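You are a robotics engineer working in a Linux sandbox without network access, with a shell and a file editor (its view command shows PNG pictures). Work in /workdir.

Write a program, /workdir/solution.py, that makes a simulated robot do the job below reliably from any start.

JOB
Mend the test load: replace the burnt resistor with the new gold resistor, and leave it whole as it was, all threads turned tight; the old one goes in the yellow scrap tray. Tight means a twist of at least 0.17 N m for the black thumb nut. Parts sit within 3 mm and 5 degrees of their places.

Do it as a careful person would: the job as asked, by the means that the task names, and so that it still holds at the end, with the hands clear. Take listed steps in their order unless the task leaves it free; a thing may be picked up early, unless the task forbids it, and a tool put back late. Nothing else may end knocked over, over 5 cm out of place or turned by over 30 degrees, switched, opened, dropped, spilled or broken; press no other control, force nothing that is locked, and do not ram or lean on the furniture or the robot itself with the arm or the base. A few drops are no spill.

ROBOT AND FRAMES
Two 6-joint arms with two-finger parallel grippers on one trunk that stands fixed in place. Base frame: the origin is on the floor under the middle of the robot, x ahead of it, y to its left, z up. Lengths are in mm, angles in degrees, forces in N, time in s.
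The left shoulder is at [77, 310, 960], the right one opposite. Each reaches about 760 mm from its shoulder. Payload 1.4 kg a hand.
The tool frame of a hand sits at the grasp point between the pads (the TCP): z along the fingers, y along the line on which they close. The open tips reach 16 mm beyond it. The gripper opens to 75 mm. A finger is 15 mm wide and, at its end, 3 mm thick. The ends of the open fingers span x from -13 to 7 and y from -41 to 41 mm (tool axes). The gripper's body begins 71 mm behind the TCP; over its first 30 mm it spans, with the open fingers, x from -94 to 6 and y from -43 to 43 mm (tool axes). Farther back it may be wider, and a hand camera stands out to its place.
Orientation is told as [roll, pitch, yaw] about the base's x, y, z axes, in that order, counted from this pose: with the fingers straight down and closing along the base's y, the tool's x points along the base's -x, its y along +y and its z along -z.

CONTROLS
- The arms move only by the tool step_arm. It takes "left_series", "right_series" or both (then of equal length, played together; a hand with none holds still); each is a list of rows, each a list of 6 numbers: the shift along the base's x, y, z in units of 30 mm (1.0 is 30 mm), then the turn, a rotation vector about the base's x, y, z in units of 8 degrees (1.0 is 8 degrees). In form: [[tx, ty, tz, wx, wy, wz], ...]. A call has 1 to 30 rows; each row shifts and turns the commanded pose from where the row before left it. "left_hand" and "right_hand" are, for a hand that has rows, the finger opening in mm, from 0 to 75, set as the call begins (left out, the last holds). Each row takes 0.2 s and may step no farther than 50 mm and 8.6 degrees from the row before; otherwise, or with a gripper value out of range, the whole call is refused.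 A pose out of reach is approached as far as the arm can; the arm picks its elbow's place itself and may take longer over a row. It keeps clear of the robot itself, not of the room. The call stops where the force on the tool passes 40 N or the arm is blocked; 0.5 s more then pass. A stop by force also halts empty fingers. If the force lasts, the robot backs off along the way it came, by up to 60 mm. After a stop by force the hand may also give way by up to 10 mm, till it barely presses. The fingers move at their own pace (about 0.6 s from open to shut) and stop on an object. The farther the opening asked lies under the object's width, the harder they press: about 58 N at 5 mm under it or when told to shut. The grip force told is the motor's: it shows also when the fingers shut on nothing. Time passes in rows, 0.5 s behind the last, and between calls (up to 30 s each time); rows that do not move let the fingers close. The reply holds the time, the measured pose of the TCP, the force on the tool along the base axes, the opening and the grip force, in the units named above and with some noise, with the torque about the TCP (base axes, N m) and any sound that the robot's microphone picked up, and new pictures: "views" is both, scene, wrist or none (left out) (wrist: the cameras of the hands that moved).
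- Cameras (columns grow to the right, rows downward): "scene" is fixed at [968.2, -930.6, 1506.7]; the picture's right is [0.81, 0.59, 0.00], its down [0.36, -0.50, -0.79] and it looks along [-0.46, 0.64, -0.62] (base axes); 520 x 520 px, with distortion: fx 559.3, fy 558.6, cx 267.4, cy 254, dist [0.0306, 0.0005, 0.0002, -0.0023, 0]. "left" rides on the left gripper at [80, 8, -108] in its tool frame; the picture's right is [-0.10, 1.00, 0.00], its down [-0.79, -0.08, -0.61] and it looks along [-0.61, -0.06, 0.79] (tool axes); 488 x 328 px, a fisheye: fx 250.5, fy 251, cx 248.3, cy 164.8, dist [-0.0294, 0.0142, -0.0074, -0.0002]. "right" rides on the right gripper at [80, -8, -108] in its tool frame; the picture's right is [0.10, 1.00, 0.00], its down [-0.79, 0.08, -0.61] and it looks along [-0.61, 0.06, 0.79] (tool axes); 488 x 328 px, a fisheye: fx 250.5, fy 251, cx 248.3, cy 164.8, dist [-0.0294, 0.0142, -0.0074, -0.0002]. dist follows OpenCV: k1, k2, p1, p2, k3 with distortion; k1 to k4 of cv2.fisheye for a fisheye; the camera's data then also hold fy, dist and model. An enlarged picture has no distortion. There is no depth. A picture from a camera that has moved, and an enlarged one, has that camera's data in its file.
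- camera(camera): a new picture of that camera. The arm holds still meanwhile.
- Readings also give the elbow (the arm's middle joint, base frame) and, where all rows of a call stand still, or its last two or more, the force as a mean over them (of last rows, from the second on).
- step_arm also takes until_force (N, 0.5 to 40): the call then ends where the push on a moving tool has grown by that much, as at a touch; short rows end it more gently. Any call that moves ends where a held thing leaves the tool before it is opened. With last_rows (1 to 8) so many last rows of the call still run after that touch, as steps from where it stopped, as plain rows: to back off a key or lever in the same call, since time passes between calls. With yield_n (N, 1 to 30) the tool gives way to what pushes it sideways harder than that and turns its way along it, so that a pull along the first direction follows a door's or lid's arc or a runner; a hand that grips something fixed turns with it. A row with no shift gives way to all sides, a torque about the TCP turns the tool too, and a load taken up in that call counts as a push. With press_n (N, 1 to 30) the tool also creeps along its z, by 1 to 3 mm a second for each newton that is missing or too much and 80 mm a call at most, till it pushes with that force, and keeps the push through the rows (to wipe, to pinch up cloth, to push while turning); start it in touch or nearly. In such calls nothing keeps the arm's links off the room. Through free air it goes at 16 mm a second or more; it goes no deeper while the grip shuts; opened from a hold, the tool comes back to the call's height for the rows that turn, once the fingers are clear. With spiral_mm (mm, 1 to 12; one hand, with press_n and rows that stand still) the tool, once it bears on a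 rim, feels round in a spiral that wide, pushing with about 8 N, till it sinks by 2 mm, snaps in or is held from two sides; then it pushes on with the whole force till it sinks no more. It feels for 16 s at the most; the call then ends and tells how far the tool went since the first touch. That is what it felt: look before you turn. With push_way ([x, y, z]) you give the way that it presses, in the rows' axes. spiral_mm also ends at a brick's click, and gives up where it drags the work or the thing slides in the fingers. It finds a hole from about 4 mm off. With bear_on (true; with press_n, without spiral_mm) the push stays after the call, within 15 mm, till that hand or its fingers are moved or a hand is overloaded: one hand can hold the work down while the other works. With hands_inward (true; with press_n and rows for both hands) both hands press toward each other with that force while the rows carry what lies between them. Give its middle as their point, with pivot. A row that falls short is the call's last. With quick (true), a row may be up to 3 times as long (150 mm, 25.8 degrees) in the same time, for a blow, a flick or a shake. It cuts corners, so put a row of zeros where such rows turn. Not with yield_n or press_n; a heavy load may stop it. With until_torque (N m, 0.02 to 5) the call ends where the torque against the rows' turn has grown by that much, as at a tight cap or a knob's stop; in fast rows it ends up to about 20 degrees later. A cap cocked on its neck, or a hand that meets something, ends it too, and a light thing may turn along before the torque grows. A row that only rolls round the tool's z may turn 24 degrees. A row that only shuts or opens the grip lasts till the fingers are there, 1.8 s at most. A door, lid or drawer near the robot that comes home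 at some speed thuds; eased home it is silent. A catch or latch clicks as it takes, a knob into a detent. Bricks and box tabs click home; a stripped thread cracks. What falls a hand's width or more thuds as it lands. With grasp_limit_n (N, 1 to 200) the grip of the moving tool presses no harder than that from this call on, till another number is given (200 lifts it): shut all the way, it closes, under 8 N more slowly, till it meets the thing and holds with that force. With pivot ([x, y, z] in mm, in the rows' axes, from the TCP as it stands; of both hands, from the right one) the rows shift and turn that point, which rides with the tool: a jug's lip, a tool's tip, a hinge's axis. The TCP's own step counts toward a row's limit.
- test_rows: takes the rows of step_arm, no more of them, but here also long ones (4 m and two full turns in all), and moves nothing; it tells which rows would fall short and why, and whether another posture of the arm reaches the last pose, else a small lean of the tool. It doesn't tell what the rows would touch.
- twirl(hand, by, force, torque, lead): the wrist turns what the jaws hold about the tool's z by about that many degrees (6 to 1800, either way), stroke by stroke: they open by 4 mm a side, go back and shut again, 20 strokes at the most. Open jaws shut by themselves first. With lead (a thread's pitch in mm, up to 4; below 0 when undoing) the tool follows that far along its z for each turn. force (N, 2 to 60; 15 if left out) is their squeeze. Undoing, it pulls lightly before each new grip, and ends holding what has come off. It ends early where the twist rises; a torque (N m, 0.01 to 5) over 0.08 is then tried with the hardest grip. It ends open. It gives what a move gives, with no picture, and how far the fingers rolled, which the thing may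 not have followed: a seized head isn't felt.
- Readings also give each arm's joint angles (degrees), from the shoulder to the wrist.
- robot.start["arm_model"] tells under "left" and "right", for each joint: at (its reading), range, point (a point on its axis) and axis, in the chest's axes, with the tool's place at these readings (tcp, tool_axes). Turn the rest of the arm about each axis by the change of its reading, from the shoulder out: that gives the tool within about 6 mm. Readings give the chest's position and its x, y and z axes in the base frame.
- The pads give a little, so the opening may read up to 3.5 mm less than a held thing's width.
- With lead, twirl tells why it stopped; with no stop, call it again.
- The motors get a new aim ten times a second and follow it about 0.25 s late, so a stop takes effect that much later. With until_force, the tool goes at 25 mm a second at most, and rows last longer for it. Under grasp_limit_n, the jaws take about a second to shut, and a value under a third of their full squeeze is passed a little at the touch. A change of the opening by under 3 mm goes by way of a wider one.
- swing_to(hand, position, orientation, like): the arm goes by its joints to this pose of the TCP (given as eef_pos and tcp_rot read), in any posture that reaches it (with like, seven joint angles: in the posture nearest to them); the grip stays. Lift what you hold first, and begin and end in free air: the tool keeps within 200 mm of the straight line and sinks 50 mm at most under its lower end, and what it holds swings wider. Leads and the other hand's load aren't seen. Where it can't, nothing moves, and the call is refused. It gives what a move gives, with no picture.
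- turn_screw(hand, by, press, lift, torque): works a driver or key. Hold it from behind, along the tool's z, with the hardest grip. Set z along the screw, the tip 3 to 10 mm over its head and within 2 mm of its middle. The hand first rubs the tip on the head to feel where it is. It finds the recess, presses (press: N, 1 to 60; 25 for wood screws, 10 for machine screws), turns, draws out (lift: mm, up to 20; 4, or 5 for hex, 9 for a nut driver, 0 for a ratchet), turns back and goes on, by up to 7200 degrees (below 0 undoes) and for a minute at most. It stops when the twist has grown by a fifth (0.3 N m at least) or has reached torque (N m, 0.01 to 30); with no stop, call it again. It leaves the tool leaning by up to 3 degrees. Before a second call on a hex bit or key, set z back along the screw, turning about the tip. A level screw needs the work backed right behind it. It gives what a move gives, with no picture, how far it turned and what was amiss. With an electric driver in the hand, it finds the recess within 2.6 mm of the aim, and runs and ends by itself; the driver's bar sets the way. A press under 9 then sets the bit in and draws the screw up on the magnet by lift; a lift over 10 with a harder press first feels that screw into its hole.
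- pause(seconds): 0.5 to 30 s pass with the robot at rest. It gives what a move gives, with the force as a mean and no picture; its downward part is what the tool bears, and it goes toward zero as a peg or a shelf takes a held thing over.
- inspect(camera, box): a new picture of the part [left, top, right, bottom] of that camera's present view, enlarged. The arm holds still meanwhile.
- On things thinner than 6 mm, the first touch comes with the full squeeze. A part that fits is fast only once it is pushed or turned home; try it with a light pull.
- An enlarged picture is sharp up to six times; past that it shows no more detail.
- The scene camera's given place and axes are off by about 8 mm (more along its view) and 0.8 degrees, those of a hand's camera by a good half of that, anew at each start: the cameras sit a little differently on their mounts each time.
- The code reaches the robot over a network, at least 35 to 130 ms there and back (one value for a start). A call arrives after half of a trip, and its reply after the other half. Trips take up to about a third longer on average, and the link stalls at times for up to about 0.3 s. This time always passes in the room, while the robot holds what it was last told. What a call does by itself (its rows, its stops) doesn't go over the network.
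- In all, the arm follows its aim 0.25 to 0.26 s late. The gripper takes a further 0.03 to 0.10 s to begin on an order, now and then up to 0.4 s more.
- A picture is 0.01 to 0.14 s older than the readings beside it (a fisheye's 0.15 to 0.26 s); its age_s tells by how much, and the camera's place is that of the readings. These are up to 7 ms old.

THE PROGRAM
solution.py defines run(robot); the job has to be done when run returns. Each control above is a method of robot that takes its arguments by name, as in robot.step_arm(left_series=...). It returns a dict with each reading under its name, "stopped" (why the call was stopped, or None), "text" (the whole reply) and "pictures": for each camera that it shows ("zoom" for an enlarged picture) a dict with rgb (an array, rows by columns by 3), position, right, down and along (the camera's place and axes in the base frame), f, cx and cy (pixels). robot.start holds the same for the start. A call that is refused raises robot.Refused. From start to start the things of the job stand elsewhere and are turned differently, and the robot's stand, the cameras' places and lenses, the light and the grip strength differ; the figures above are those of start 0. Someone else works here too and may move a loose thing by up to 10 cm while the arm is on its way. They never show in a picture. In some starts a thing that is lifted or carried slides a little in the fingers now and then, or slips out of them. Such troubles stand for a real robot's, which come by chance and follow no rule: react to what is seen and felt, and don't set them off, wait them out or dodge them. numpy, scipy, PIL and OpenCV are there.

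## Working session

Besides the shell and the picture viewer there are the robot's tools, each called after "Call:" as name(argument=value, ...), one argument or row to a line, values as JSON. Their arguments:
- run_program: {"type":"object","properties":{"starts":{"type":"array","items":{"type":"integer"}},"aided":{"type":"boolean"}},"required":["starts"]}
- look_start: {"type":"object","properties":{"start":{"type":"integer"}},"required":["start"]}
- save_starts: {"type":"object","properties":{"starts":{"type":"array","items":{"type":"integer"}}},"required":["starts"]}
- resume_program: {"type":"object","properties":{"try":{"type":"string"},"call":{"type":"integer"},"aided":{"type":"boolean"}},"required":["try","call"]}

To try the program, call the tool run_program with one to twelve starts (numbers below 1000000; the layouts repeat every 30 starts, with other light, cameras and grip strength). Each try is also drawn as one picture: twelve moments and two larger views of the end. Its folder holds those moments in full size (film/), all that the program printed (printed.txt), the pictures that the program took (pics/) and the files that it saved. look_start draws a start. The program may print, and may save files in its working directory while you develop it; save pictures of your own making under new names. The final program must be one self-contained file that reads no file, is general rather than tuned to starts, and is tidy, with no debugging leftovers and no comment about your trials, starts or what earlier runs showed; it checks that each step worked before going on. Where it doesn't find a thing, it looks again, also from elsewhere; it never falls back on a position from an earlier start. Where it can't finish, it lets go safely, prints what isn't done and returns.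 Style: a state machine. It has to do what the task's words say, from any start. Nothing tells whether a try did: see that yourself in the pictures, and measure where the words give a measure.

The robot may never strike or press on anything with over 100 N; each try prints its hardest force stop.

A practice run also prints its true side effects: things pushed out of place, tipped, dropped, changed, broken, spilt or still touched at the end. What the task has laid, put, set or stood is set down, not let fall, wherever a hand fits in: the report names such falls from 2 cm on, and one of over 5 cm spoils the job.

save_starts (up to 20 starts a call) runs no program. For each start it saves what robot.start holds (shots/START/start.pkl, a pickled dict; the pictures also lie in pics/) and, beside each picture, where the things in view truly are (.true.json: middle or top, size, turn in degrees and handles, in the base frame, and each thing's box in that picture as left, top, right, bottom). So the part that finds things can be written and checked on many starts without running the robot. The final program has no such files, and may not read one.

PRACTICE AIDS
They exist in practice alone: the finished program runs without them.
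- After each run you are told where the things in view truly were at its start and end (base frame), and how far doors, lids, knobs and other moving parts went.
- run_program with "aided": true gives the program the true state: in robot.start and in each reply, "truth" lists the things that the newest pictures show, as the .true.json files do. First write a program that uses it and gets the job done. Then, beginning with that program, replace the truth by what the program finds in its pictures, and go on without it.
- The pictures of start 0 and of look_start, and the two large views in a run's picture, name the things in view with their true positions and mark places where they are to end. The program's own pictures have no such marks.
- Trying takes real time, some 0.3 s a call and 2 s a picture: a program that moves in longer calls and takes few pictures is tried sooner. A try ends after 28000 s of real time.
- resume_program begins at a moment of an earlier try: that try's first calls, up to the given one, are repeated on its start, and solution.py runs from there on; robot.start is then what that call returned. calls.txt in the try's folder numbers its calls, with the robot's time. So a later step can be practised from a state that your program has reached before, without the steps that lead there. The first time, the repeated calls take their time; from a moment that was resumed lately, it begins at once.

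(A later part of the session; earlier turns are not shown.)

```bash
cd /workdir; cat src/a_geom.py src/b_shapes.py src/c_parts.py
```

```text
"""Mends the test load with the left arm, guided by the camera on its hand.

Lengths are in mm and angles in degrees; poses are 4 x 4 matrices. The work frame has its
origin on the table under the middle of the case, x away from the robot and z up.
"""
import re
from collections import namedtuple
from contextlib import suppress
from functools import cache
from itertools import combinations, product

import cv2
import numpy as np
from numpy.linalg import inv as inverse
from scipy.spatial import ConvexHull


class Setback(Exception):
    """A step did not work; it may be tried again."""


# ------------------------------------------------------------------ poses

UP = np.array([0.0, 0.0, 1.0])
FINGERS_DOWN = np.diag([-1.0, 1.0, -1.0])


def rot(vector):
    return cv2.Rodrigues(np.radians(np.asarray(vector, float)))[0]


def rotvec(matrix):
    return np.degrees(cv2.Rodrigues(np.ascontiguousarray(matrix[:3, :3]))[0].ravel())


def pose(position=(0, 0, 0), rotation=np.eye(3)):
    result = np.eye(4)
    result[:3, :3], result[:3, 3] = rotation, position
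    return result


def flat(x, y, z, yaw=0.0):
    return pose([x, y, z], rot([0, 0, yaw]))


def apply(p, points):
    return np.asarray(points, float) @ p[:3, :3].T + p[:3, 3]


def about(point, vector):
    """The turn by a rotation vector about a point."""
    turn = rot(vector)
    return pose(point - turn @ point, turn)


def raised(p, height):
    return pose(height * UP) @ p


def difference(a, b):
    """The shift and the rotation vector that lead from pose a to pose b."""
    return np.concatenate([b[:3, 3] - a[:3, 3], rotvec(b[:3, :3] @ a[:3, :3].T)])


def moved(p, step):
    return pose(p[:3, 3] + step[:3], rot(step[3:]) @ p[:3, :3])


def heading(p):
    return np.degrees(np.arctan2(p[1, 0], p[0, 0]))


def tilt(p):
    return np.degrees(np.arccos(np.clip(p[2, 2], -1, 1)))


def wrap(angle, period=360.0):
    return (angle + period / 2) % period - period / 2


def length(vector):
    return float(np.linalg.norm(vector))


def unit(vector):
    return vector / length(vector)


# ------------------------------------------------------------------ shapes

# A tint weighs red, green, blue and the least of the three so that a thing stands out from what surrounds it.
RED, GOLD, SOOTY = (1, -.5, -.5, 0), (.5, .5, -1, 0), (0, -.5, -.5, 0)
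LIGHT, DARK, GREY = (.33, .33, .33, 0), (-.33, -.33, -.33, 0), (0, 0, 0, 1)


def edge(a, b, outward, tint, step=3.0, trim=0.0):
    """Samples of an edge, as rows of point, direction, outward direction and tint."""
    a, b = np.asarray(a, float), np.asarray(b, float)
    size = length(b - a)
    way = (b - a) / size
    count = max(1, round((size - 2 * trim) / step))
    along = trim + (np.arange(count) + .5) / count * (size - 2 * trim)
    return np.c_[a + along[:, None] * way, np.tile(np.r_[way, outward, tint], (count, 1))]


def mirrored(samples, signs=((1, 1), (1, -1), (-1, 1), (-1, -1))):
    """Edge samples with their mirror images in x and y."""
    return np.vstack([samples * np.r_[[x, y, 1] * 3, 1, 1, 1, 1] for x, y in signs])


def rectangle(x, y, size_x, size_y):
    return np.array([[1, 1], [-1, 1], [-1, -1], [1, -1]]) * [size_x / 2, size_y / 2] + [x, y]


def circle(x, y, radius, sides=24):
    angles = np.arange(sides) * 2 * np.pi / sides
    return np.c_[x + radius * np.cos(angles), y + radius * np.sin(angles)]


def mark(outline, z, tint, step=3.0, trim=0.0):
    """The edge of a flat patch that has more of the tint than what lies around it."""
    return np.vstack([edge([*a, z], [*b, z], [b[1] - a[1], a[0] - b[0], 0] / np.hypot(*(b - a)), tint, step, trim)
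                      for a, b in zip(outline, np.roll(outline, -1, 0))])


class Solid:
    """A convex body."""

    def __init__(self, corners):
        self.corners = np.asarray(corners, float)
        self.planes = np.unique(ConvexHull(self.corners).equations.round(6), axis=0)

    def hides(self, eye, points, grow):
        """Tells for each point whether this body lies between it and the eye."""
        outside = self.planes[:, :3] @ eye + self.planes[:, 3] - grow
        rate = (points - eye) @ self.planes[:, :3].T
        crossing = -outside / np.where(np.abs(rate) < 1e-9, 1e-9, rate)
        enters = np.where(rate <= -1e-9, crossing, 0).max(1)
        leaves = np.where(rate > -1e-9, crossing, 1).min(1)
        return np.maximum(enters, 0) < np.minimum(leaves, 1)

    def gaps(self, points):
        return (points @ self.planes[:, :3].T + self.planes[:, 3]).max(1)

    def contour(self, eye):
        return []


class Prism(Solid):
    """An upright prism; with a tint, its contour is looked for in the pictures."""

    def __init__(self, outline, low, high, tint=None, step=2.0, trim=0.0):
        count = len(outline)
        super().__init__(np.c_[np.vstack([outline, outline]), np.repeat([low, high], count)])
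        self.edges = []
        if tint is None:
            return
        sides = np.roll(outline, -1, 0) - outline
        normals = np.c_[sides[:, 1], -sides[:, 0], np.zeros(count)] / np.hypot(*sides.T)[:, None]
        for i in range(count):
            a, b = outline[i], outline[(i + 1) % count]
            for start, end, other in (([*a, high], [*b, high], UP), ([*a, low], [*b, low], -UP),
                                      ([*a, low], [*a, high], normals[i - 1])):
                samples = edge(start, end, normals[i] + other, tint, step, trim)
                self.edges.append((np.array(start), normals[i], other, samples))

    def contour(self, eye):
        return [samples for point, one, other, samples in self.edges
                if ((eye - point) @ one > 0) != ((eye - point) @ other > 0)]


class Shape:
    """A thing made of convex bodies, with marks on it. Creases are marks that show from their outer side only."""

    def __init__(self, solids, marks=(), creases=()):
        self.solids, self.marks, self.creases = solids, list(marks), creases
        self.corners = np.vstack([np.zeros((0, 3))] + ([s.corners for s in solids] or [m[:, :3] for m in marks]))

    def hides(self, eye, points, grow):
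        return np.any([np.zeros(len(points), bool)] + [solid.hides(eye, points, grow) for solid in self.solids], 0)

    def gaps(self, points):
        return np.min([solid.gaps(points) for solid in self.solids], 0)

    def edges(self, eye, with_marks=True):
        contours = [samples for solid in self.solids for samples in solid.contour(eye)]
        creases = [rows[((eye - rows[:, :3]) * rows[:, 6:9]).sum(1) > 0] for rows in self.creases]
        rows = np.vstack(contours + (self.marks + creases if with_marks or not contours else []))
        return rows[~self.hides(eye, rows[:, :3], -0.15)]

    @cache
    def probes(self, step=6.0):
        """Points spread over the bodies."""
        return np.vstack([np.linspace(a, b, int(length(b - a) / step) + 2) for solid in self.solids
                          for a, b in combinations(solid.corners[::len(solid.corners) // 16 + 1], 2)])


def finger_solids(width):
    """The fingers at this opening, in the tool frame."""
    sections = ((16, -6, 2.5), (-15, -28, 6.5), (-71, -70, 24))
    return [Solid([[x, side * (width / 2 + y), z] for z, back, thick in pair for x in (6, back) for y in (0, thick)])
            for side in (-1, 1) for pair in (sections[:2], sections[1:])]


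def fingertip_shape(width):
    """The edges that the camera sees of the fingers' ends, in the tool frame."""
    lines = (((5.5, 1.1, 16), (5.5, 2.0, 16), (1, 0, 1), .15), ((6, 2.56, 13), (6, 5.21, -2), (0, 1, 0), 1.5),
             ((3, -.28, 16), (-4, -.28, 16), (0, -1, 0), 1.4), ((-8, -.32, 13), (-16, -.68, 1.5), (0, -1, 0), 2.8))
    half = np.array([0, width / 2, 0])
    return Shape([], [mirrored(edge(a + half, b + half, out, (.3, -.65, -.65, 0), step), ((1, 1), (1, -1)))
                      for a, b, out, step in lines])


GRIPPER_BODY = Prism(rectangle(-44, 0, 100, 120), -200, -71)
CAMERA_BODY = Solid(apply(pose([87, 8, -118], rot([0, -38, 0])), list(product((-17, 17), repeat=3))))
WRIST = Shape([GRIPPER_BODY, CAMERA_BODY])

# The parts. Each has its origin in the middle of its underside.
BOARD_TOP, SOCKET_FLOOR, SOCKET_RIM, SINK_SEAT, COVER_SEAT, NUT_SEAT, STUD_TOP = 8.0, 16.0, 21.2, 36.0, 52.0, 55.0, 63.0
STUD_Y, SOCKET_YS, THREAD_PITCH, THREAD_LENGTH, TRAY_FLOOR = 72.0, (-42.0, 0.0, 42.0), 1.0, 6.0, 4.0
FIN_XS = np.linspace(-17, 17, 7)


def case_shape(gold_ys):
    """The open case, in the work frame, with gold resistors in these sockets."""
    solids = [Prism(rectangle(0, 0, 91.6, 175.6), BOARD_TOP, SOCKET_FLOOR - 1)]
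    for side in (-1, 1):
        solids += [Prism(rectangle(0, side * 86.1, 91.8, 3.7), BOARD_TOP, COVER_SEAT),
                   Prism(rectangle(side * 44.05, 0, 3.7, 170), BOARD_TOP, 31.8),
                   Prism(circle(0, side * STUD_Y, 3, 8), BOARD_TOP, STUD_TOP)]
    lines = (((0, 87.95, 52.15), (44, 87.95, 52.15), (0, 1, 0), GREY, 3),
             ((0, 84.25, 52.15), (44, 84.25, 52.15), (0, -1, 0), GREY, 4),
             ((45.9, 85, 52.15), (45.9, 87.2, 52.15), (1, 0, 0), GREY, .7),
             ((45.9, 0, 31.8), (45.9, 82, 31.8), (1, 0, 0), GREY, 4),
             ((42.2, 0, 31.8), (42.2, 82, 31.8), (-1, 0, 0), GREY, 5),
             ((46, 0, 9.65), (46, 66, 9.65), (1, 0, -1), RED, 5),
             ((0, 88, 9.65), (26, 88, 9.65), (0, 1, -1), RED, 4))
    solids += [Prism(rectangle(0, y, 60, 22.6), BOARD_TOP, SOCKET_RIM + .8) for y in SOCKET_YS]
    solids += [Prism(rectangle(0, y, 55.8, 17.75), SOCKET_FLOOR, SINK_SEAT, GOLD, 1.5, 1) for y in gold_ys]
    return Shape(solids, [mirrored(edge(*line)) for line in lines] + [label_mark(y, SOCKET_FLOOR) for y in gold_ys])


def label_mark(y, z):
    return mark(rectangle(0, y, 50, 14.05), z + 20.5, LIGHT, 2.5, 1)


BOARD = Shape([Prism(rectangle(-10, 0, 170, 470), 0, BOARD_TOP)])
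BRACKETS = Shape([Prism(rectangle(0, 0, 106, 190), BOARD_TOP, 20)])
STUD = Shape([Prism(circle(0, 0, 3), 0.5, 7, GREY, 1)])
COVER = Shape([Prism(rectangle(0, 0, 92, 176), 0, 3, RED, 2.5, 1), Prism(rectangle(0, 0, 13, 54), 3, 24)],
              [mark(rectangle(x, y, 24, 3.2), 3, (-1, 0, 0, 0), 8, 1) for x in (-26, 26) for y in range(-56, 57, 8)])
COVER_HANDLE = Shape(COVER.solids[1:])
NUT = Shape([Prism(circle(0, 0, 7), 0, 3), Prism(circle(0, 0, 12.25, 48), 3, 15, DARK)],
            [mark(circle(0, 0, 3.35), 15, DARK)])
SINK = Shape([Prism(rectangle(0, 0, 36, 160), 0, 4, DARK, 3, 1), Prism(rectangle(0, 0, 35.8, 120), 4, 15.8)],
             [edge((x + side, -58, 16), (x + side, 58, 16), (side, 0, 0), GREY, 12)
              for x in FIN_XS for side in (-1, 1) if abs(x + side) < 17]
             + [edge((x - .6, side * 60, 16), (x + .6, side * 60, 16), (0, side, 0), GREY, .6)
                for x in FIN_XS for side in (-1, 1)],
             [edge((-17, side * 80, 4), (17, side * 80, 4), (0, side, 0), GREY, 2) for side in (-1, 1)]
             + [edge((x - .6, side * 60, 4), (x + .6, side * 60, 4), (0, side, 0), DARK, .6)
                for x in FIN_XS for side in (-1, 1)]
             + [mark(circle(0, side * STUD_Y, 4)[::-1], 4, GREY) for side in (-1, 1)])
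BLOCK = Shape([Prism(rectangle(0, 0, 56, 19), .5, 19.5, GOLD, 1.5, 1)])
RESISTOR = Shape([Prism(rectangle(0, 0, 55.8, 17.75), 0, 20, GOLD, 1.5, 1)], [label_mark(0, 0)])
BURNT = Shape([Prism(rectangle(0, 0, 56, 18), 0, 20, SOOTY, 1.5, 1)])
TRAY_OUTLINE = Shape([Prism(rectangle(0, 0, 120, 90), 0, 26, GOLD, 3, 7)])
TRAY = Shape([Prism(rectangle(0, side * 42.5, 120, 5), 0, 26) for side in (-1, 1)]
             + [Prism(rectangle(side * 57.5, 0, 5, 90), 0, 26) for side in (-1, 1)])
```

```bash
cd /workdir; cat src/d_view.py
```

```text
# ------------------------------------------------------------------ pictures

Fit = namedtuple("Fit", "pose support count information")


def camera_pose(picture):
    left, _, right = np.linalg.svd(np.array([picture["right"], picture["down"], picture["along"]], float).T)
    return pose(picture["position"], left @ right)


def sample(image, pixels, method=cv2.INTER_CUBIC):
    """The colours at an array of pixel positions."""
    grid = np.asarray(pixels, np.float32).reshape(len(pixels), -1, 2)
    return cv2.remap(image, grid, None, method, borderMode=cv2.BORDER_REPLICATE).reshape(*np.shape(pixels)[:-1], 4)


class View:
    """A picture of the hand camera, with the poses of camera and tool in the work frame."""

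    def __init__(self, picture, width):
        self.image = np.dstack([picture["rgb"], np.min(picture["rgb"], 2)]).astype(np.float32)
        self.focal = np.array([picture["f"], picture.get("fy", picture["f"])], float)
        self.centre = np.array([picture["cx"], picture["cy"]], float)
        self.fisheye = np.asarray(picture["dist"], float) if picture.get("model") == "fisheye" else None
        self.reading, self.hand = camera_pose(picture), Shape([GRIPPER_BODY, *finger_solids(width)])
        self.joints = self.camera = self.tool = None

    @property
    def eye(self):
        return self.camera[:3, 3]

    def bent(self, angle):
        return np.polyval(np.r_[self.fisheye[::-1], 1], angle * angle)

    def project(self, points):
        local = (np.atleast_2d(points) - self.eye) @ self.camera[:3, :3]
        if self.fisheye is None:
            return local[:, :2] / np.maximum(local[:, 2:], 1e-3) * self.focal + self.centre
        radius = np.hypot(local[:, 0], local[:, 1]) + 1e-9
        angle = np.minimum(np.arctan2(radius, local[:, 2]), 1.45)
        return local[:, :2] * (angle * self.bent(angle) / radius)[:, None] * self.focal + self.centre

    def on_plane(self, pixels, z):
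        """Where the rays through these pixels meet the level z."""
        plane = (np.atleast_2d(pixels) - self.centre) / self.focal
        if self.fisheye is not None:
            angle = radius = np.hypot(*plane.T) + 1e-9
            for _ in range(6):
                angle = radius / self.bent(angle)
            plane = plane * (np.tan(np.minimum(angle, 1.5)) / radius)[:, None]
        rays = np.c_[plane, np.ones(len(plane))] @ self.camera[:3, :3].T
        return self.eye + rays * ((z - self.eye[2]) / np.minimum(rays[:, 2], -1e-3))[:, None]

    def sees(self, points, others=()):
        """Tells for each point whether it is in the picture and hidden by neither the hand nor the others."""
        pixels = self.project(points)
        seen = (pixels > 3).all(1) & (pixels < np.array(self.image.shape[1::-1]) - 4).all(1)
        if self.fisheye is not None:
            seen &= np.hypot(*((pixels - self.centre) / self.focal).T) < 1.0
        toward = self.eye - points
        clear = points + 3 * toward / np.linalg.norm(toward, axis=1)[:, None]
        for shape, place, ends in [(self.hand, self.tool, points)] + [(*other, clear) for other in others]:
            back = inverse(place)
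            seen[seen] = ~shape.hides(apply(back, self.eye), apply(back, ends[seen]), 1.0)
        return seen

    def colours(self, points):
        """The colours at an array of points."""
        return sample(self.image, self.project(points.reshape(-1, 3)).reshape(*points.shape[:-1], 2))

    def scale(self, point):
        """Pixels to the mm at this point."""
        return self.focal[0] / length(point - self.eye)

    def visible_edges(self, shape, place, others, with_marks=True):
        rows = shape.edges(apply(inverse(place), self.eye), with_marks)
        return rows[self.sees(apply(place, rows[:, :3]), others)]

    def expected(self, rows, place):
        """Where the edge samples fall in the picture, and their outward normals there."""
        points = apply(place, rows[:, :3])
        pixels = self.project(points)
        way = self.project(points + .2 * rows[:, 3:6] @ place[:3, :3].T) - pixels
        out = self.project(points + .2 * rows[:, 6:9] @ place[:3, :3].T) - pixels
        normals = np.c_[-way[:, 1], way[:, 0]] / (np.hypot(*way.T)[:, None] + 1e-12)
        return pixels, normals * np.where((normals * out).sum(1) < 0, -1, 1)[:, None]

    def edges_near(self, pixels, normals, tints, reach):
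        """Finds along each normal the place where the tint drops most."""
        span = max(2, round(reach / 5), round(self.focal[0] / 500))
        offsets = np.arange(-2 * round(reach) - span - 1, 2 * round(reach) + span + 2) / 2
        lines = pixels[:, None] + offsets[:, None] * normals[:, None]
        aside = np.c_[-normals[:, 1], normals[:, 0]][:, None] * span / 2
        profile = (sum(sample(self.image, lines + k * aside) for k in (-1, 0, 1)) * tints[:, None]).sum(2) / 3
        drops, offsets = profile[:, :-2 * span] - profile[:, 2 * span:], offsets[span:-span]
        peaks = (drops[:, 1:-1] >= drops[:, :-2]) & (drops[:, 1:-1] >= drops[:, 2:])
        best = 1 + np.argmax(drops[:, 1:-1] * peaks * np.exp(-.5 * (offsets[1:-1] / reach) ** 2), 1)
        before, at, after = (drops[np.arange(len(best)), best + k] for k in (-1, 0, 1))
        fine = np.clip(.25 * (before - after) / np.minimum(before - 2 * at + after, -1e-6), -.5, .5)
        return pixels + (offsets[best] + fine)[:, None] * normals, (at > 3) & (at >= before) & (at >= after)

    def likely_places(self, rows, guess, search, turn):
        """The few poses, shifted by up to search and turned by up to turn, whose edges match the picture best."""
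        middle = apply(guess, rows[:, :3].mean(0))
        stride = max(1.0, search * self.scale(middle) / 16)
        smooth = cv2.GaussianBlur(self.image, (0, 0), stride)
        steps = np.arange(-search * self.scale(middle), search * self.scale(middle) + .1, stride)
        shifts = np.stack(np.meshgrid(steps, steps), -1)
        to_space = np.linalg.pinv((self.project(middle + np.eye(3)) - self.project(middle)).T)
        turns = round(turn * np.ptp(rows[:, :2], axis=0).max() / 300)
        peaks = []
        for depth, yaw in product((-.6, 0, .6), np.linspace(-turn, turn, 2 * turns + 1) if turns else [0]):
            place = pose(depth * search * unit(middle - self.eye)) @ about(middle, yaw * UP) @ guess
            pixels, normals = self.expected(rows, place)
            spots = pixels[:, None, None] + shifts
            inner, outer = (sample(smooth, spots + k * stride * normals[:, None, None], cv2.INTER_LINEAR) for k in (-1, 1))
            score = np.tanh(np.einsum("nijc,nc->nij", inner - outer, rows[:, 9:]) / 15).mean(0)
            score *= 1 - .1 * (shifts ** 2).sum(2) / steps[0] ** 2
            peaks += [(score[i, j], pose(to_space @ shifts[i, j]) @ place)
                      for i, j in np.argwhere(score >= cv2.dilate(score, np.ones((5, 5))))]
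        return [place for _, place in sorted(peaks, key=lambda peak: -peak[0])[:4]]

    def refine(self, shape, place, guess, spread, others, reach):
        """Draws a shape's edges onto those in the picture that lie within reach."""
        prior, scale = np.diag(1 / np.square(spread)), self.scale(apply(place, shape.corners.mean(0)))
        finest = max(1.5, .5 * scale)
        for window in [*np.geomspace(max(reach * scale, finest), finest, 4 if reach < 3 else 8), finest]:
            rows = self.visible_edges(shape, place, others, window <= max(2.5 * scale, finest + .01))
            if len(rows) < 8:
                return Fit(guess, 0.0, 0, np.zeros((6, 6)))
            pixels, normals = self.expected(rows, place)
            found, good = self.edges_near(pixels, normals, rows[:, 9:], window)
            for _ in range(3):
                points = apply(place, rows[:, :3])
                errors = ((self.project(points) - found) * normals).sum(1)
                rates = np.stack([((self.project(points + .01 * axis) - found) * normals).sum(1) - errors
                                  for axis in np.eye(3)], 1) / .01
                slopes = np.c_[rates, np.radians(np.cross(points - place[:3, 3], rates))]
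                weights = good / (1 + (3 * errors / window) ** 2) ** 2 / (window / 3) ** 2
                information = slopes.T @ (slopes * weights[:, None])
                pull = slopes.T @ (weights * errors) + prior @ difference(guess, place)
                place = moved(place, -np.linalg.solve(information + prior, pull))
        matched = normals[good & (np.abs(errors) < .65 * finest)]
        shares = np.linalg.eigvals(np.linalg.solve(normals.T @ normals + np.eye(2), matched.T @ matched))
        return Fit(place, float(shares.real.min()), len(matched), information)

    def fit(self, shape, guess, spread, others=(), search=0.0, turn=0.0, reach=1.5):
        """Fits a shape to the picture. spread: how far guess may be off, in its three shifts and three turns.

        The support of the result is the share of its edges that were found, in the direction where it is least.
        """
        rows = self.visible_edges(shape, guess, others)
        starts = [guess]
        if search and len(rows) >= 8:
            starts += self.likely_places(rows[::len(rows) // 150 + 1], guess, search, turn)
        return max((self.refine(shape, start, guess, spread, others, reach) for start in starts),
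                   key=lambda fit: fit.support * fit.count / (1 + .02 * length(difference(guess, fit.pose) / spread) ** 2))


def best(fits):
    return max(fits, key=lambda fit: fit.support * fit.count, default=Fit(np.eye(4), 0.0, 0, np.zeros((6, 6))))
```

```bash
cd /workdir; cat src/e_chain.py src/f_arm.py
```

```text
# ------------------------------------------------------------------ the arm's geometry

GRIP_POINT = np.array([-2.0, 0.0, 11.0])    # the middle of the pads' ends, in the tool frame
MOVING_JOINTS = [0, 1, 3, 4, 5, 6]
JOINT_RESERVE = np.array([[8, 8], [8, 8], [38, 25], [12, 12], [20, 20], [9, 9]])    # kept from the limits in plans


def read_pose(reply, side):
    roll, pitch, yaw = reply[side + "_tcp_rot"]
    return pose(reply[side + "_eef_pos"], rot([0, 0, yaw]) @ rot([0, pitch, 0]) @ rot([roll, 0, 0]) @ FINGERS_DOWN)


def hand_at(point, yaw, lean, roll=0.0):
    """The tool pose with the pads' ends at a point; lean tips the wrist back, toward the camera's side."""
    turn = rot([0, 0, yaw]) @ rot([0, -lean, 0]) @ rot([roll, 0, 0]) @ FINGERS_DOWN
    return pose(point - turn @ GRIP_POINT, turn)


def hand_angles(tool):
    """Yaw, lean and roll of a tool pose."""
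    turn = tool[:3, :3] @ FINGERS_DOWN
    return np.degrees([np.arctan2(turn[1, 0], turn[0, 0]), np.arcsin(turn[2, 0]), np.arctan2(turn[2, 1], turn[2, 2])])


def hand_above(tips, yaw, lean):
    """The tool pose over the origin that has the fingers' lowest corner at the height tips."""
    tool = hand_at(np.zeros(3), yaw, lean)
    return raised(tool, tips - apply(tool, [[6, 0, 16], [-6, 0, 16]])[:, 2].min())


class Chain:
    """An arm's joints as the motors read them, in the base frame."""

    def __init__(self, start, side):
        model = {key: np.array(value, float) for key, value in start["arm_model"][side].items()}
        chest = pose(start["chest position"], np.array(start["chest axes"], float).T)
        self.zero, self.limits = model["at"][MOVING_JOINTS], model["range"][MOVING_JOINTS]
        self.points = apply(chest, model["point"][MOVING_JOINTS])
        self.axes = np.array([unit(chest[:3, :3] @ axis) for axis in model["axis"][MOVING_JOINTS]])
        self.tool = read_pose(start, side)

    def links(self, joints):
        result = [np.eye(4)]
        for point, axis, angle in zip(self.points, self.axes, joints - self.zero):
            result.append(result[-1] @ about(point, axis * angle))
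        return result

    def place(self, joints):
        return self.links(joints)[-1] @ self.tool

    def bearing(self, p):
        x, y = p[:2, 3] - self.points[0, :2]
        return np.degrees(np.arctan2(y, x))

    def solve(self, target, joints=None):
        """The joint angles that reach a pose, nearest to the given ones; None if there are none."""
        if joints is None:
            swing = self.bearing(target) - self.bearing(self.tool)
            turns = np.array([swing, 0, 0, 0, 0, heading(target) - heading(self.tool) - swing])
            joints = wrap(self.zero + turns * np.sign(self.axes[:, 2]))
        for _ in range(15):
            links = np.array(self.links(joints))
            tool = links[-1] @ self.tool
            error = difference(tool, target)
            if length(error) < .02:
                return joints
            axes = np.einsum("nij,nj->ni", links[:-1, :3, :3], self.axes)
            points = np.einsum("nij,nj->ni", links[:-1, :3, :3], self.points) + links[:-1, :3, 3]
            slopes = np.c_[np.radians(np.cross(axes, tool[:3, 3] - points)), axes].T
            step = np.linalg.solve(slopes.T @ slopes + 1e-4 * np.eye(6), slopes.T @ error)
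            joints = joints + step / max(1, np.abs(step).max() / 25)
        return None

    def margin(self, joints, reserve=JOINT_RESERVE):
        """By how many degrees the joints stay within their range, less a reserve."""
        if joints is None:
            return -90.0
        return (np.c_[joints - self.limits[:, 0], self.limits[:, 1] - joints] - reserve).min()


class Calibration:
    """Tells where hand and camera truly are, from the joints' readings. It learns from pictures of the case.

    Its numbers are the offsets of the six joints, the shift and turn of the arm's base, the shift
    of the hand on the wrist and the turn of the camera on the hand. The anchor takes up the rest,
    so that the latest sighting is met exactly.
    """

    def __init__(self, start, side):
        self.chain = Chain(start, side)
        self.nominal_mount = inverse(self.chain.tool) @ camera_pose(start["pictures"][side])
        self.origin, self.anchor, self.camera_shift = np.eye(4), np.eye(4), np.zeros(3)
        self.spread = np.repeat([3.0, 25.0, 2.5, 2.5, 0.5], [6, 3, 3, 3, 3])
        self.numbers = np.zeros(18)
        self.sightings = []

    def base(self, numbers):
        return self.origin @ pose(numbers[6:9]) @ about(self.chain.points[0], numbers[9:12])

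    def mount(self, numbers):
        return about(GRIP_POINT, numbers[15:]) @ pose(self.camera_shift) @ self.nominal_mount

    def tool(self, joints):
        numbers = self.numbers
        return self.anchor @ self.base(numbers) @ self.chain.place(joints + numbers[:6]) @ pose(numbers[12:15])

    def joints_for(self, tool, near=None):
        numbers = self.numbers
        target = inverse(self.anchor @ self.base(numbers)) @ tool @ pose(-numbers[12:15])
        joints = self.chain.solve(target, None if near is None else near + numbers[:6])
        return None if joints is None else joints - numbers[:6]

    def place(self, view):
        view.tool = self.tool(view.joints)
        view.camera = view.tool @ self.mount(self.numbers)
        return view

    def learn(self, view, fit, place):
        """Takes in that the thing of this fit truly has the given pose."""
        noise = np.diag(np.repeat([0.7, 0.2], 3) ** 2) + 4 * inverse(fit.information + 1e-4 * np.eye(6))
        seen = inverse(view.camera) @ fit.pose
        known = [np.abs(sighting[0] - view.joints).max() < 6 for sighting in self.sightings]
        if sum(known) < 2:
            self.sightings.append((view.joints, seen, place, inverse(np.linalg.cholesky(noise))))
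            self.update()
        self.anchor = np.eye(4)
        self.anchor = place @ inverse(self.tool(view.joints) @ self.mount(self.numbers) @ seen)
        self.place(view)

    def errors(self, numbers):
        base, hand = self.base(numbers), pose(numbers[12:15]) @ self.mount(numbers)
        return np.concatenate([weight @ difference(place, base @ self.chain.place(joints + numbers[:6]) @ hand @ seen)
                               for joints, seen, place, weight in self.sightings])

    def update(self):
        """Fits the numbers to all sightings; those that disagree with the rest count less."""
        errors = self.errors(self.numbers)
        slopes = np.stack([self.errors(self.numbers + step) - errors for step in .05 * np.eye(18)], 1) / .05
        step, weights = np.zeros(18), np.ones(len(errors))
        for _ in range(5):
            step = -np.linalg.solve(slopes.T @ (slopes * weights[:, None]) + np.diag(self.spread ** -2),
                                    slopes.T @ (weights * errors) + self.numbers / self.spread ** 2)
            weights = 1 / np.sqrt(1 + ((errors + slopes @ step) / 2) ** 2)
        self.numbers = self.numbers + step


# ------------------------------------------------------------------ moving and looking

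JOINT_DRAG = np.array([0.17, 0.17, 0.25, 0.4, 0.35, 0.35])    # how far friction lets each joint trail its command


class Arm:
    """One arm with its gripper and camera. Poses are in the work frame."""

    def __init__(self, robot, side):
        self.robot, self.side = robot, side
        self.calibration = Calibration(robot.start, side)
        self.chain = self.calibration.chain
        self.lens = View(robot.start["pictures"][side], 0)
        self.lead, self.sounds = np.zeros(6), []
        self.note(robot.start)
        self.aim, self.command = self.joints, self.chain.place(self.joints)

    def note(self, reply):
        side = self.side
        told = np.array(reply[side + "_joint angles"], float)[MOVING_JOINTS]
        exact = self.chain.solve(read_pose(reply, side), told)
        self.joints = told if exact is None else exact
        self.width, self.squeeze = reply[side + "_width"], reply[side + "_grip_force"]
        self.force, self.moment = np.array(reply[side + "_wrist_force"]), np.array(reply[side + "_moment"])
        self.listen(reply)

    def listen(self, reply):
        self.sounds += re.findall("snap|pop", str(reply.get("heard")))
        return reply

    def adopt(self, share=1.0):
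        """Takes it that the command is off by this share of what the arm has missed its aim."""
        self.aim = self.aim + share * (self.joints - self.aim)
        self.command = self.chain.place(self.aim + self.lead)

    @property
    def tool(self):
        return self.calibration.tool(self.joints)

    @property
    def point(self):
        return apply(self.tool, GRIP_POINT)

    @property
    def foot(self):
        """A point on the axis round which the whole arm swings."""
        return apply(self.calibration.origin, self.chain.points[0])

    def bearing(self, point):
        x, y = (point - self.foot)[:2]
        return np.degrees(np.arctan2(y, x))

    @property
    def snapped(self):
        """Whether the last thing heard of the sockets was a snap."""
        return self.sounds[-1:] == ["snap"]

    def margin(self, target):
        return self.chain.margin(self.calibration.joints_for(target))

    def above(self, tool, height):
        """A pose that is higher by so much, and leans more if the arm would not reach it else."""
        if height < 1:
            return tool
        point, (yaw, lean, roll) = apply(tool, GRIP_POINT) + height * UP, hand_angles(tool)
        return max((hand_at(point, yaw, lean + more, roll) for more in range(0, 31, 6)),
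                   key=lambda target: min(self.margin(target), 0))

    def over(self, point, turn=0.0):
        """A pose to look from: at the point or as near to it as the arm gets, leaning no more than it must."""
        back = unit((self.foot - point) * [1, 1, 0])
        for short, lean in product(range(0, 400, 25), (8, 16, 24)):
            target = hand_at(point + short * back, self.bearing(point) + turn, lean)
            if self.margin(target) >= 0:
                return target
        raise Setback("no place to look from is in reach")

    def joints_at(self, target, near):
        joints = self.calibration.joints_for(target, near)
        if self.chain.margin(joints, 0) < -2:
            raise Setback("a pose on the way is out of reach")
        return joints

    def drive(self, plan, opening=None, **options):
        """Runs through joint angles, one set a row. Each joint is led by its drag."""
        aim, lead, command, rows = self.aim, self.lead, self.command, []
        for joints in plan:
            aim, lead = joints, np.clip(lead + 4 * (joints - aim), -JOINT_DRAG, JOINT_DRAG)
            change = difference(command, self.chain.place(aim + lead))
            count = int(max(length(change[:3]) / 48, length(change[3:]) / 8.2) / (3 if "quick" in options else 1)) + 1
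            step = np.r_[(change[:3] / count).round(1), (change[3:] / count).round(2)]
            command = moved(command, count * step)
            rows += [(step / np.repeat([30, 8], 3)).tolist()] * count
        if opening is not None:
            options[self.side + "_hand"] = float(opening)
        for first in range(0, len(rows), 30):
            reply = self.robot.step_arm(**{self.side + "_series": rows[first:first + 30]}, **options)
            self.note(reply)
            if reply["stopped"]:
                self.lead = np.zeros(6)
                self.adopt()
                raise Setback("the arm was stopped: " + reply["stopped"])
        self.aim, self.lead, self.command = aim, lead, command

    def play(self, path, opening=None, wait=0, **options):
        """Runs through poses, one a row, after some rows at rest."""
        plan = [self.aim] * (wait + 1)
        for target in path:
            plan.append(self.joints_at(target, plan[-1]))
        self.drive(plan[1:], opening, **options)

    def path(self, start, end, step, turn=6.5):
        """Poses from start to end, in steps of so many mm and degrees; the wrist turns the way that it can.

        They lie on a straight line, unless that leaves the arm's reach.
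        """
        ends = []
        for tool in (start, end):
            point, angles = apply(tool, GRIP_POINT), hand_angles(tool)
            angles[0] = self.bearing(point) + wrap(angles[0] - self.bearing(point))
            ends.append(np.r_[point, angles])
        change = ends[1] - ends[0]
        count = int(max(length(change[:3]) / step, np.abs(change[3:]).sum() / turn)) + 1
        straight = [hand_at(p[:3], *p[3:]) for p in np.linspace(*ends, count + 1)[1:]]
        if all(self.margin(tool) > -12 for tool in straight[1:-1:2]):
            return straight
        return [self.calibration.tool(joints)
                for joints in np.linspace(self.joints_at(start, None), self.joints_at(end, None), count + 1)[1:]]

    def go(self, *targets, step=30.0, **options):
        """Moves through free air."""
        stops = [self.calibration.tool(self.aim), *targets]
        legs = [self.path(a, b, step) for a, b in zip(stops, stops[1:]) if length(difference(a, b)) > .01]
        self.play([tool for leg in legs for tool in leg + leg[-1:]], **options)
        if length(self.point - apply(targets[-1], GRIP_POINT)) > 12:
            self.adopt()
            raise Setback("the arm did not get where it was sent")

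    def settle(self, target, tolerance=.8):
        """Comes down to a pose, again and again till friction lets it end there.

        Each joint arrives from one side, so that its play always lies the same way.
        """
        joints = self.joints_at(target, self.aim)
        run_up = self.joints_at(raised(target, 5), joints) - joints
        run_up += np.where(run_up < -.03, -.5, .5)
        for attempt in range(7):
            self.drive([joints + share * run_up for share in (1, 1, .7, .4, .15, 0)])
            miss = length((self.point - apply(target, GRIP_POINT)) * [1, 1, .4])
            self.adopt(.3 if miss < 2 else .7)
            if miss < tolerance + .1 * attempt:
                return

    def feel(self, height, step, give, up=UP):
        """Moves straight up or down and tells whether it got there. It stops where it trails by give, or at a snap."""
        start, before, heard = self.calibration.tool(self.aim), self.point, len(self.sounds)
        way, distance = np.sign(height) * up, abs(height)
        for part in np.linspace(0, distance, int(distance / step) + 2)[1:]:
            self.play([pose((part - min(step, distance) * rest) * way) @ start for rest in (.3, 0)])
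            if part - (self.point - before) @ way > give or (height < 0 and "snap" in self.sounds[heard:]):
                return False
        return True

    def relax(self):
        """Takes the push off whatever the hand touches."""
        self.aim, self.lead = self.joints, np.zeros(6)
        self.drive([self.aim] * 2)

    def shut(self, force):
        self.play([], 0, wait=6, grasp_limit_n=force)

    def open(self, width):
        for _ in range(3):
            self.play([], width, wait=2)
            if abs(self.width - width) < 2:
                return

    def view(self, picture):
        view = View(picture, self.width)
        exact = self.chain.solve(view.reading @ inverse(self.calibration.nominal_mount), self.joints)
        view.joints = self.joints if exact is None else exact
        return self.calibration.place(view)

    def look(self):
        """The camera's whole picture."""
        return self.view(self.listen(self.robot.camera(camera=self.side))["pictures"][self.side])

    def look_at(self, points, border=8.0):
        """An enlarged picture of what lies within border of these points."""
        self.lens.joints = self.joints
        lens = self.calibration.place(self.lens)
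        size = np.array(lens.image.shape[1::-1])
        pixels = np.clip(lens.project(points), 0, size)
        half = np.minimum(np.maximum(np.ptp(pixels, axis=0) / 2 + border * lens.scale(points.mean(0)), 36), size / 2)
        middle = np.clip((pixels.min(0) + pixels.max(0)) / 2, half, size - half)
        box = [int(value) for value in np.r_[middle - half, middle + half]]
        return self.view(self.listen(self.robot.inspect(camera=self.side, box=box))["pictures"]["zoom"])
```

```bash
cd /workdir; sed -n 1,250p src/g_bench.py
```

```text
# ------------------------------------------------------------------ the things on the bench

def is_red(r, g, b):
    return (r > 1.7 * g) & (r > 1.7 * b) & (r > 50)


def is_gold(r, g, b):
    return (r > 1.7 * b) & (g > 1.45 * b) & (g > .55 * r) & (r > 50)


def is_teal(r, g, b):
    return (g > 1.3 * r) & (b > 1.3 * r)


def is_dark(r, g, b):
    brightest = np.maximum(r, np.maximum(g, b))
    return brightest < .6 * cv2.medianBlur(np.clip(brightest, 0, 255).astype(np.uint8), 41)


def patches(mask):
    """The rows and columns of each connected patch of a mask, the largest first."""
    count, labels = cv2.connectedComponents(mask.astype(np.uint8))
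    return [np.argwhere(labels == 1 + index) for index in np.argsort(-np.bincount(labels.ravel())[1:])[:30]]


def outline_of(points, shape):
    """Middle and size of the least rectangle round level points, and the heading that lays a shape along it."""
    middle, size, angle = cv2.minAreaRect(points[:, :2].astype(np.float32))
    extent = np.ptp(shape.corners, axis=0)
    return np.array(middle), np.sort(size), wrap(angle + 90 * ((size[0] > size[1]) != (extent[0] > extent[1])), 180)


def misfit(shape, a, b):
    """How far, at most, a shape's corners lie apart in two poses: sideways and in height."""
    shifts = apply(a, shape.corners) - apply(b, shape.corners)
    return np.hypot(*shifts[:, :2].T).max(), np.abs(shifts[:, 2]).max()


def rolled(place, angle, yaw=0.0):
    """A resistor's pose after a roll about its long axis and a turn about its own upright."""
    return place @ about(10 * UP, [angle, 0, 0]) @ flat(0, 0, 0, yaw)


def faces(view, place):
    """Whether a resistor's top faces the camera."""
    return unit(view.eye - apply(place, 20 * UP)) @ place[:3, 2] > .25


def print_on(view, place):
    """The print on a resistor's top: by what share each spot is lighter than those before and behind it."""
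    grid = np.stack(np.meshgrid(np.arange(-22, 22.1, .5), np.arange(-5, 5.1, .5), [20.5]), -1)[:, :, 0]
    shade = cv2.GaussianBlur(np.abs(view.colours(apply(place, grid))[..., :2].sum(2)) + 1, (0, 0), 1.6)
    return shade / cv2.GaussianBlur(shade, (61, 1), 10) - 1 + 1e-6


# tips: their height over the part's underside; shift: how far from its middle they take it;
# skew: by how much it turns as they shut on it
Grip = namedtuple("Grip", "yaw width opening tips cost shift skew", defaults=[0, 0, 0])
Way = namedtuple("Way", "cost grip hold")    # hold: the part's pose in the tool frame
Goal = namedtuple("Goal", "cost pose")


class Part:
    """A loose thing.

    support: what a fit of it must have. aside: about where it is to be set down for a while.
    entry: how far it rises from its seat before it is free.
    """

    def __init__(self, name, shape, colour, support, grips=(), aside=None, entry=0.0, seat=None):
        self.name, self.shape, self.colour, self.support, self.grips = name, shape, colour, support, grips
        self.aside, self.entry, self.seat, self.seated = aside, entry, seat, seat is not None
        self.size = np.sort(np.ptp(shape.corners, axis=0)[:2])
        self.small = self.size[1] < 100
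        self.place, self.hold, self.bad_holds = seat, None, []
        self.rise = 0.0    # of a nut: how far up its thread the strokes have taken it


MAP_STEP = 2.0
MAP = np.stack(np.meshgrid(np.arange(-200, 201, MAP_STEP), np.arange(-360, 601, MAP_STEP), indexing="ij"), -1)
OFF_BOARD = (np.abs(MAP - [-10, 0]) - [85, 235]).max(2)
LOOKOUTS = ((-30, 150), (-30, -100), (-90, 20), (0, 300), (70, 60), (50, -200), (-90, 250), (-90, -200), (0, 440))
LEVELS = (BOARD_TOP, 0.0, SOCKET_FLOOR, SINK_SEAT, NUT_SEAT)
LEANS = (22, 15, 29, 8, 36, 40, 43, 46, -24, -34)


class Bench:
    """Knows where the things are, looks for them and plans the hand's way among them."""

    def __init__(self, arm):
        self.arm, self.case, self.sound, self.label = arm, case_shape(()), [], 0.0
        round_about = [Grip(yaw, 24, 44, 3.5) for yaw in range(0, 360, 30)]
        by_handle = [Grip(yaw, 56, 72, 7.5) for yaw in (0, 180)] + [Grip(yaw, 13, 32, 7.5, 20) for yaw in (-90, 90)]
        by_fins = [Grip(yaw, 36, 54, 3.5) for yaw in (-90, 90)]
        by_fins += [Grip(yaw, 36, 48, 8, 20, shift) for yaw, shift in product((-90, 90), (0, -30, 30))]
        by_body = [Grip(yaw, 18, 32, 10.5) for yaw in (0, 180)]
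        by_body += [Grip(yaw, 56, 72, tips) for yaw, tips in product((-90, 90), (4, 9))]
        by_body += [Grip(yaw, 18, 28, 13, 20, shift) for yaw, shift in product((0, 180), (0, -16, 16))]
        by_body += [Grip(yaw + skew, 18, 42, 10.5, 2 * abs(skew), 0, skew)
                    for yaw, skew in product((0, 180), (-30, -20, 20, 30))]
        self.nuts = [Part(f"{name} thumb nut", NUT, is_dark, .4, round_about, (0, 100), STUD_TOP - NUT_SEAT,
                          flat(0, side * STUD_Y, NUT_SEAT)) for name, side in (("left", 1), ("right", -1))]
        self.cover = Part("cover", COVER, is_red, .6, by_handle, (0, 415), STUD_TOP - COVER_SEAT, flat(0, 0, COVER_SEAT))
        self.sink = Part("heat sink", SINK, is_dark, .25, by_fins, (0, 280), STUD_TOP - SINK_SEAT, flat(0, 0, SINK_SEAT))
        self.burnt = Part("burnt resistor", BURNT, is_dark, .3, by_body, (-20, 190), SOCKET_RIM - SOCKET_FLOOR)
        self.spare = Part("new resistor", RESISTOR, is_gold, .45, by_body, (-20, 190), SOCKET_RIM - SOCKET_FLOOR)
        self.tray = Part("scrap tray", TRAY_OUTLINE, is_gold, .5)
        self.parts = [*self.nuts, self.cover, self.sink, self.burnt, self.spare, self.tray]

    def where(self, part):
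        return part.place if part.hold is None else self.arm.tool @ part.hold

    def others(self, part=None):
        """The shapes and poses of the case and of all known things but this one."""
        return [(self.case, np.eye(4))] + [(TRAY if other is self.tray else other.shape, self.where(other))
                                           for other in self.parts if other is not part and other.place is not None]

    # ---- seeing

    def fit_case(self, search):
        """A view of the cover, or of the case while that is open, its fit, and its pose in the work frame."""
        if self.cover.seated:
            shape, place, others = COVER, self.cover.seat, self.others(self.cover)
        else:
            shape, place, others = self.case, np.eye(4), self.others()[1:]
        for reach in (search, search + 12):
            view = self.arm.look_at(apply(place, shape.corners), reach + 4)
            fit = view.fit(shape, place, [6, 6, 6, 2, 2, 2], others, reach, reach / 4, 1.5 + reach / 8)
            if fit.support > .6 and fit.count > 70:
                return view, fit, place
        raise Setback("the case does not show where it should be")

    def sight_case(self, search=4.0):
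        """Corrects the calibration by a look at the case. Returns the view."""
        view, fit, place = self.fit_case(search)
        self.arm.calibration.learn(view, fit, place)
        return view

    def height_over_case(self):
        """The height of the fingers in the case's own frame, even if that is off the board."""
        view, fit, place = self.fit_case(6)
        return apply(place @ inverse(fit.pose) @ view.tool, GRIP_POINT)[2]

    def sight_stud(self, nut):
        """Sets a nut's seat by its stud, which has play in the cover's hole."""
        view = self.sight_case(8)
        fit = view.fit(STUD, nut.seat, [2, 2, .05, .05, .05, .05], [(nut.shape, self.where(nut))], 2.5)
        if fit.support > .4:
            nut.seat = flat(*fit.pose[:2, 3], NUT_SEAT)

    def fitted(self, part, view, guess, search, slant):
        """A part's fit to a picture. slant: by how many degrees it may lean otherwise than guessed."""
        spread, others = [search, search, 2 + slant / 2, slant, slant, max(search, slant)], self.others(part)
        in_seat = part.seat is not None and length((guess - part.seat)[:3, 3]) < 5
        if part is not self.spare or part.hold is not None or in_seat:
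            return view.fit(part.shape, guess, spread, others, search, 0 if part.shape is NUT else search)
        block = view.fit(BLOCK, guess, spread, others, search, search, 2.5)
        if block.support < .3:
            return block
        doubts = np.arange(-3, 4) * min(2 * slant, 8) if slant > 1 else [0]
        choices = [(abs(roll) / 5000 + abs(doubt) / 200, rolled(block.pose, roll + doubt, yaw))
                   for roll, doubt, yaw in product((0, 90, -90, 180), doubts, (0, 180))]
        _, place = max(choices, key=lambda choice: self.likeness(view, choice[1]) - choice[0])
        return view.fit(RESISTOR, place, [2, 2, 2, 3, 3, 3], others) if faces(view, place) else block._replace(pose=place)

    def likeness(self, view, place):
        """How much the top of this pose looks like a label, and like the known one. A hidden face may bear it."""
        if not faces(view, place):
            return .4 + .05 * place[2, 2]
        prints = [print_on(view, place @ pose([x, y, 0])) for x, y in product((0, -1.5, 1.5), (0, -1, 1))]
        contrast = np.median(np.abs(prints[0]))
        return contrast + (contrast > .075) * (1 + max((unit(each) * self.label).sum() for each in prints) / 2)

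    def see(self, part, search=5.0):
        """Measures a part's pose near the one that it is thought to have. Returns the view."""
        guess = self.where(part)
        level = part.hold is None and tilt(resting(part)) < .1
        for reach, slant in ((search, .7 if level else 3), (search + 10, 12)):
            view = self.arm.look_at(apply(guess, part.shape.corners), reach + 6)
            fit = self.fitted(part, view, guess, reach, slant)
            if self.convinces(part, fit):
                self.take(part, view, fit)
                return view
        raise Setback(f"the {part.name} does not show where it should be")

    def convinces(self, part, fit):
        """Whether a fit is good, and not one of another thing that looks alike."""
        middle = apply(fit.pose, part.shape.corners.mean(0))
        return fit.support > part.support and fit.count > 20 and all(
            shape.gaps(apply(inverse(place), [middle]))[0] > 0
            for shape, place in self.look_alikes(part) if shape is not TRAY_OUTLINE)

    def take(self, part, view, fit):
        """Notes a part's fitted pose. One that lies nearly level is taken to lie level, a small one on its ground."""
        part.place = fit.pose
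        if part.hold is not None:
            part.hold = inverse(view.tool) @ fit.pose
        elif tilt(resting(part)) < (5 if part.small else 2):
            middle = apply(fit.pose, part.shape.corners.mean(0))
            part.place = about(middle, np.degrees(np.cross(resting(part)[:3, 2], UP))) @ fit.pose
            ground = BOARD_TOP * (BOARD.gaps(np.array([[*middle[:2], 4]]))[0] < 0)
            over, ray = apply(part.place, part.shape.corners)[:, 2].min() - ground, middle - view.eye
            if part.small and abs(over) < 6.5 and not is_in_case(middle):
                part.place = pose(-over * ray / ray[2]) @ part.place

    def look_down_on(self, point, height=160.0, square=False):
        """Brings the camera over a point: facing away from the arm's foot, or square to the work frame."""
        point = np.r_[point[:2], height]
        yaw = 0.0 if square else self.arm.bearing(point)
        spot = point - 55 * rot([0, 0, yaw])[:, 0]
        empty = all(part.hold is None for part in self.parts)
        self.travel(self.arm.over(spot, yaw - self.arm.bearing(spot)), 0 if empty and square else None)

    def ground(self, view, level, others=()):
        """The bench as seen from straight above: red, green and blue at a level, and where that level shows."""
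        points = np.dstack([MAP, np.full(MAP.shape[:2], level)])
        return view.colours(points).transpose(2, 0, 1)[:3], view.sees(points.reshape(-1, 3), others).reshape(MAP.shape[:2])

    def look_alikes(self, part):
        """The shapes and poses of known things whose colour a part may be taken for, or run together with."""
        if part in (self.cover, self.sink):
            return []
        things = [(other.shape, self.where(other)) for other in self.parts
                  if other is not part and other.place is not None and other.colour is part.colour]
        if part.colour is is_gold:
            return things + [(RESISTOR, place) for place in self.sound]
        return things + [(COVER_HANDLE if part.shape is NUT else COVER, self.cover.place)]

    def guesses(self, part, view):
        """For each patch of the part's colour and about its size, the poses that the part may have."""
        half, found = part.shape.corners[:, 2].max() / 2, []
        colours, seen = self.ground(view, BOARD_TOP + half, self.look_alikes(part))
        mask = (part.colour(*colours) & seen).astype(np.uint8)
        for patch in patches(cv2.morphologyEx(mask, cv2.MORPH_OPEN if part.shape is NUT else cv2.MORPH_CLOSE, None)):
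            middle, extent, yaw = outline_of(MAP[tuple(patch.T)], part.shape)
            if (extent > .6 * part.size).all() and (extent < 1.25 * part.size + 25).all():
                pixel = view.project(np.r_[middle, BOARD_TOP + half])
                spots = [view.on_plane(pixel, level + half)[0] - half * UP for level in LEVELS]
                places = [flat(*spot, yaw) for spot in spots if spot[2] < 10 or is_in_case(spot, part.size[1] / 3)]
                found.append((np.abs(np.log(extent / (part.size + 4))).sum(), places))
        return [places for _, places in sorted(found, key=lambda item: item[0])[:4]]

    def best_fit(self, part, view, places):
        """A part's best fit near some level poses or, if none is good, leaning on something near them."""
        fit = best(self.fitted(part, view, place, 10, 12) for place in places)
        if fit.support > .8:
            return fit
        rough = [view.fit(part.shape, place, [25, 25, 40, 25, 25, 15], self.others(part), reach=part.size[1] / share)
                 for place, share in product(places, (4.5, 8))]
        return best([fit, *(self.fitted(part, view, each.pose, 5, 12) for each in rough)])
```

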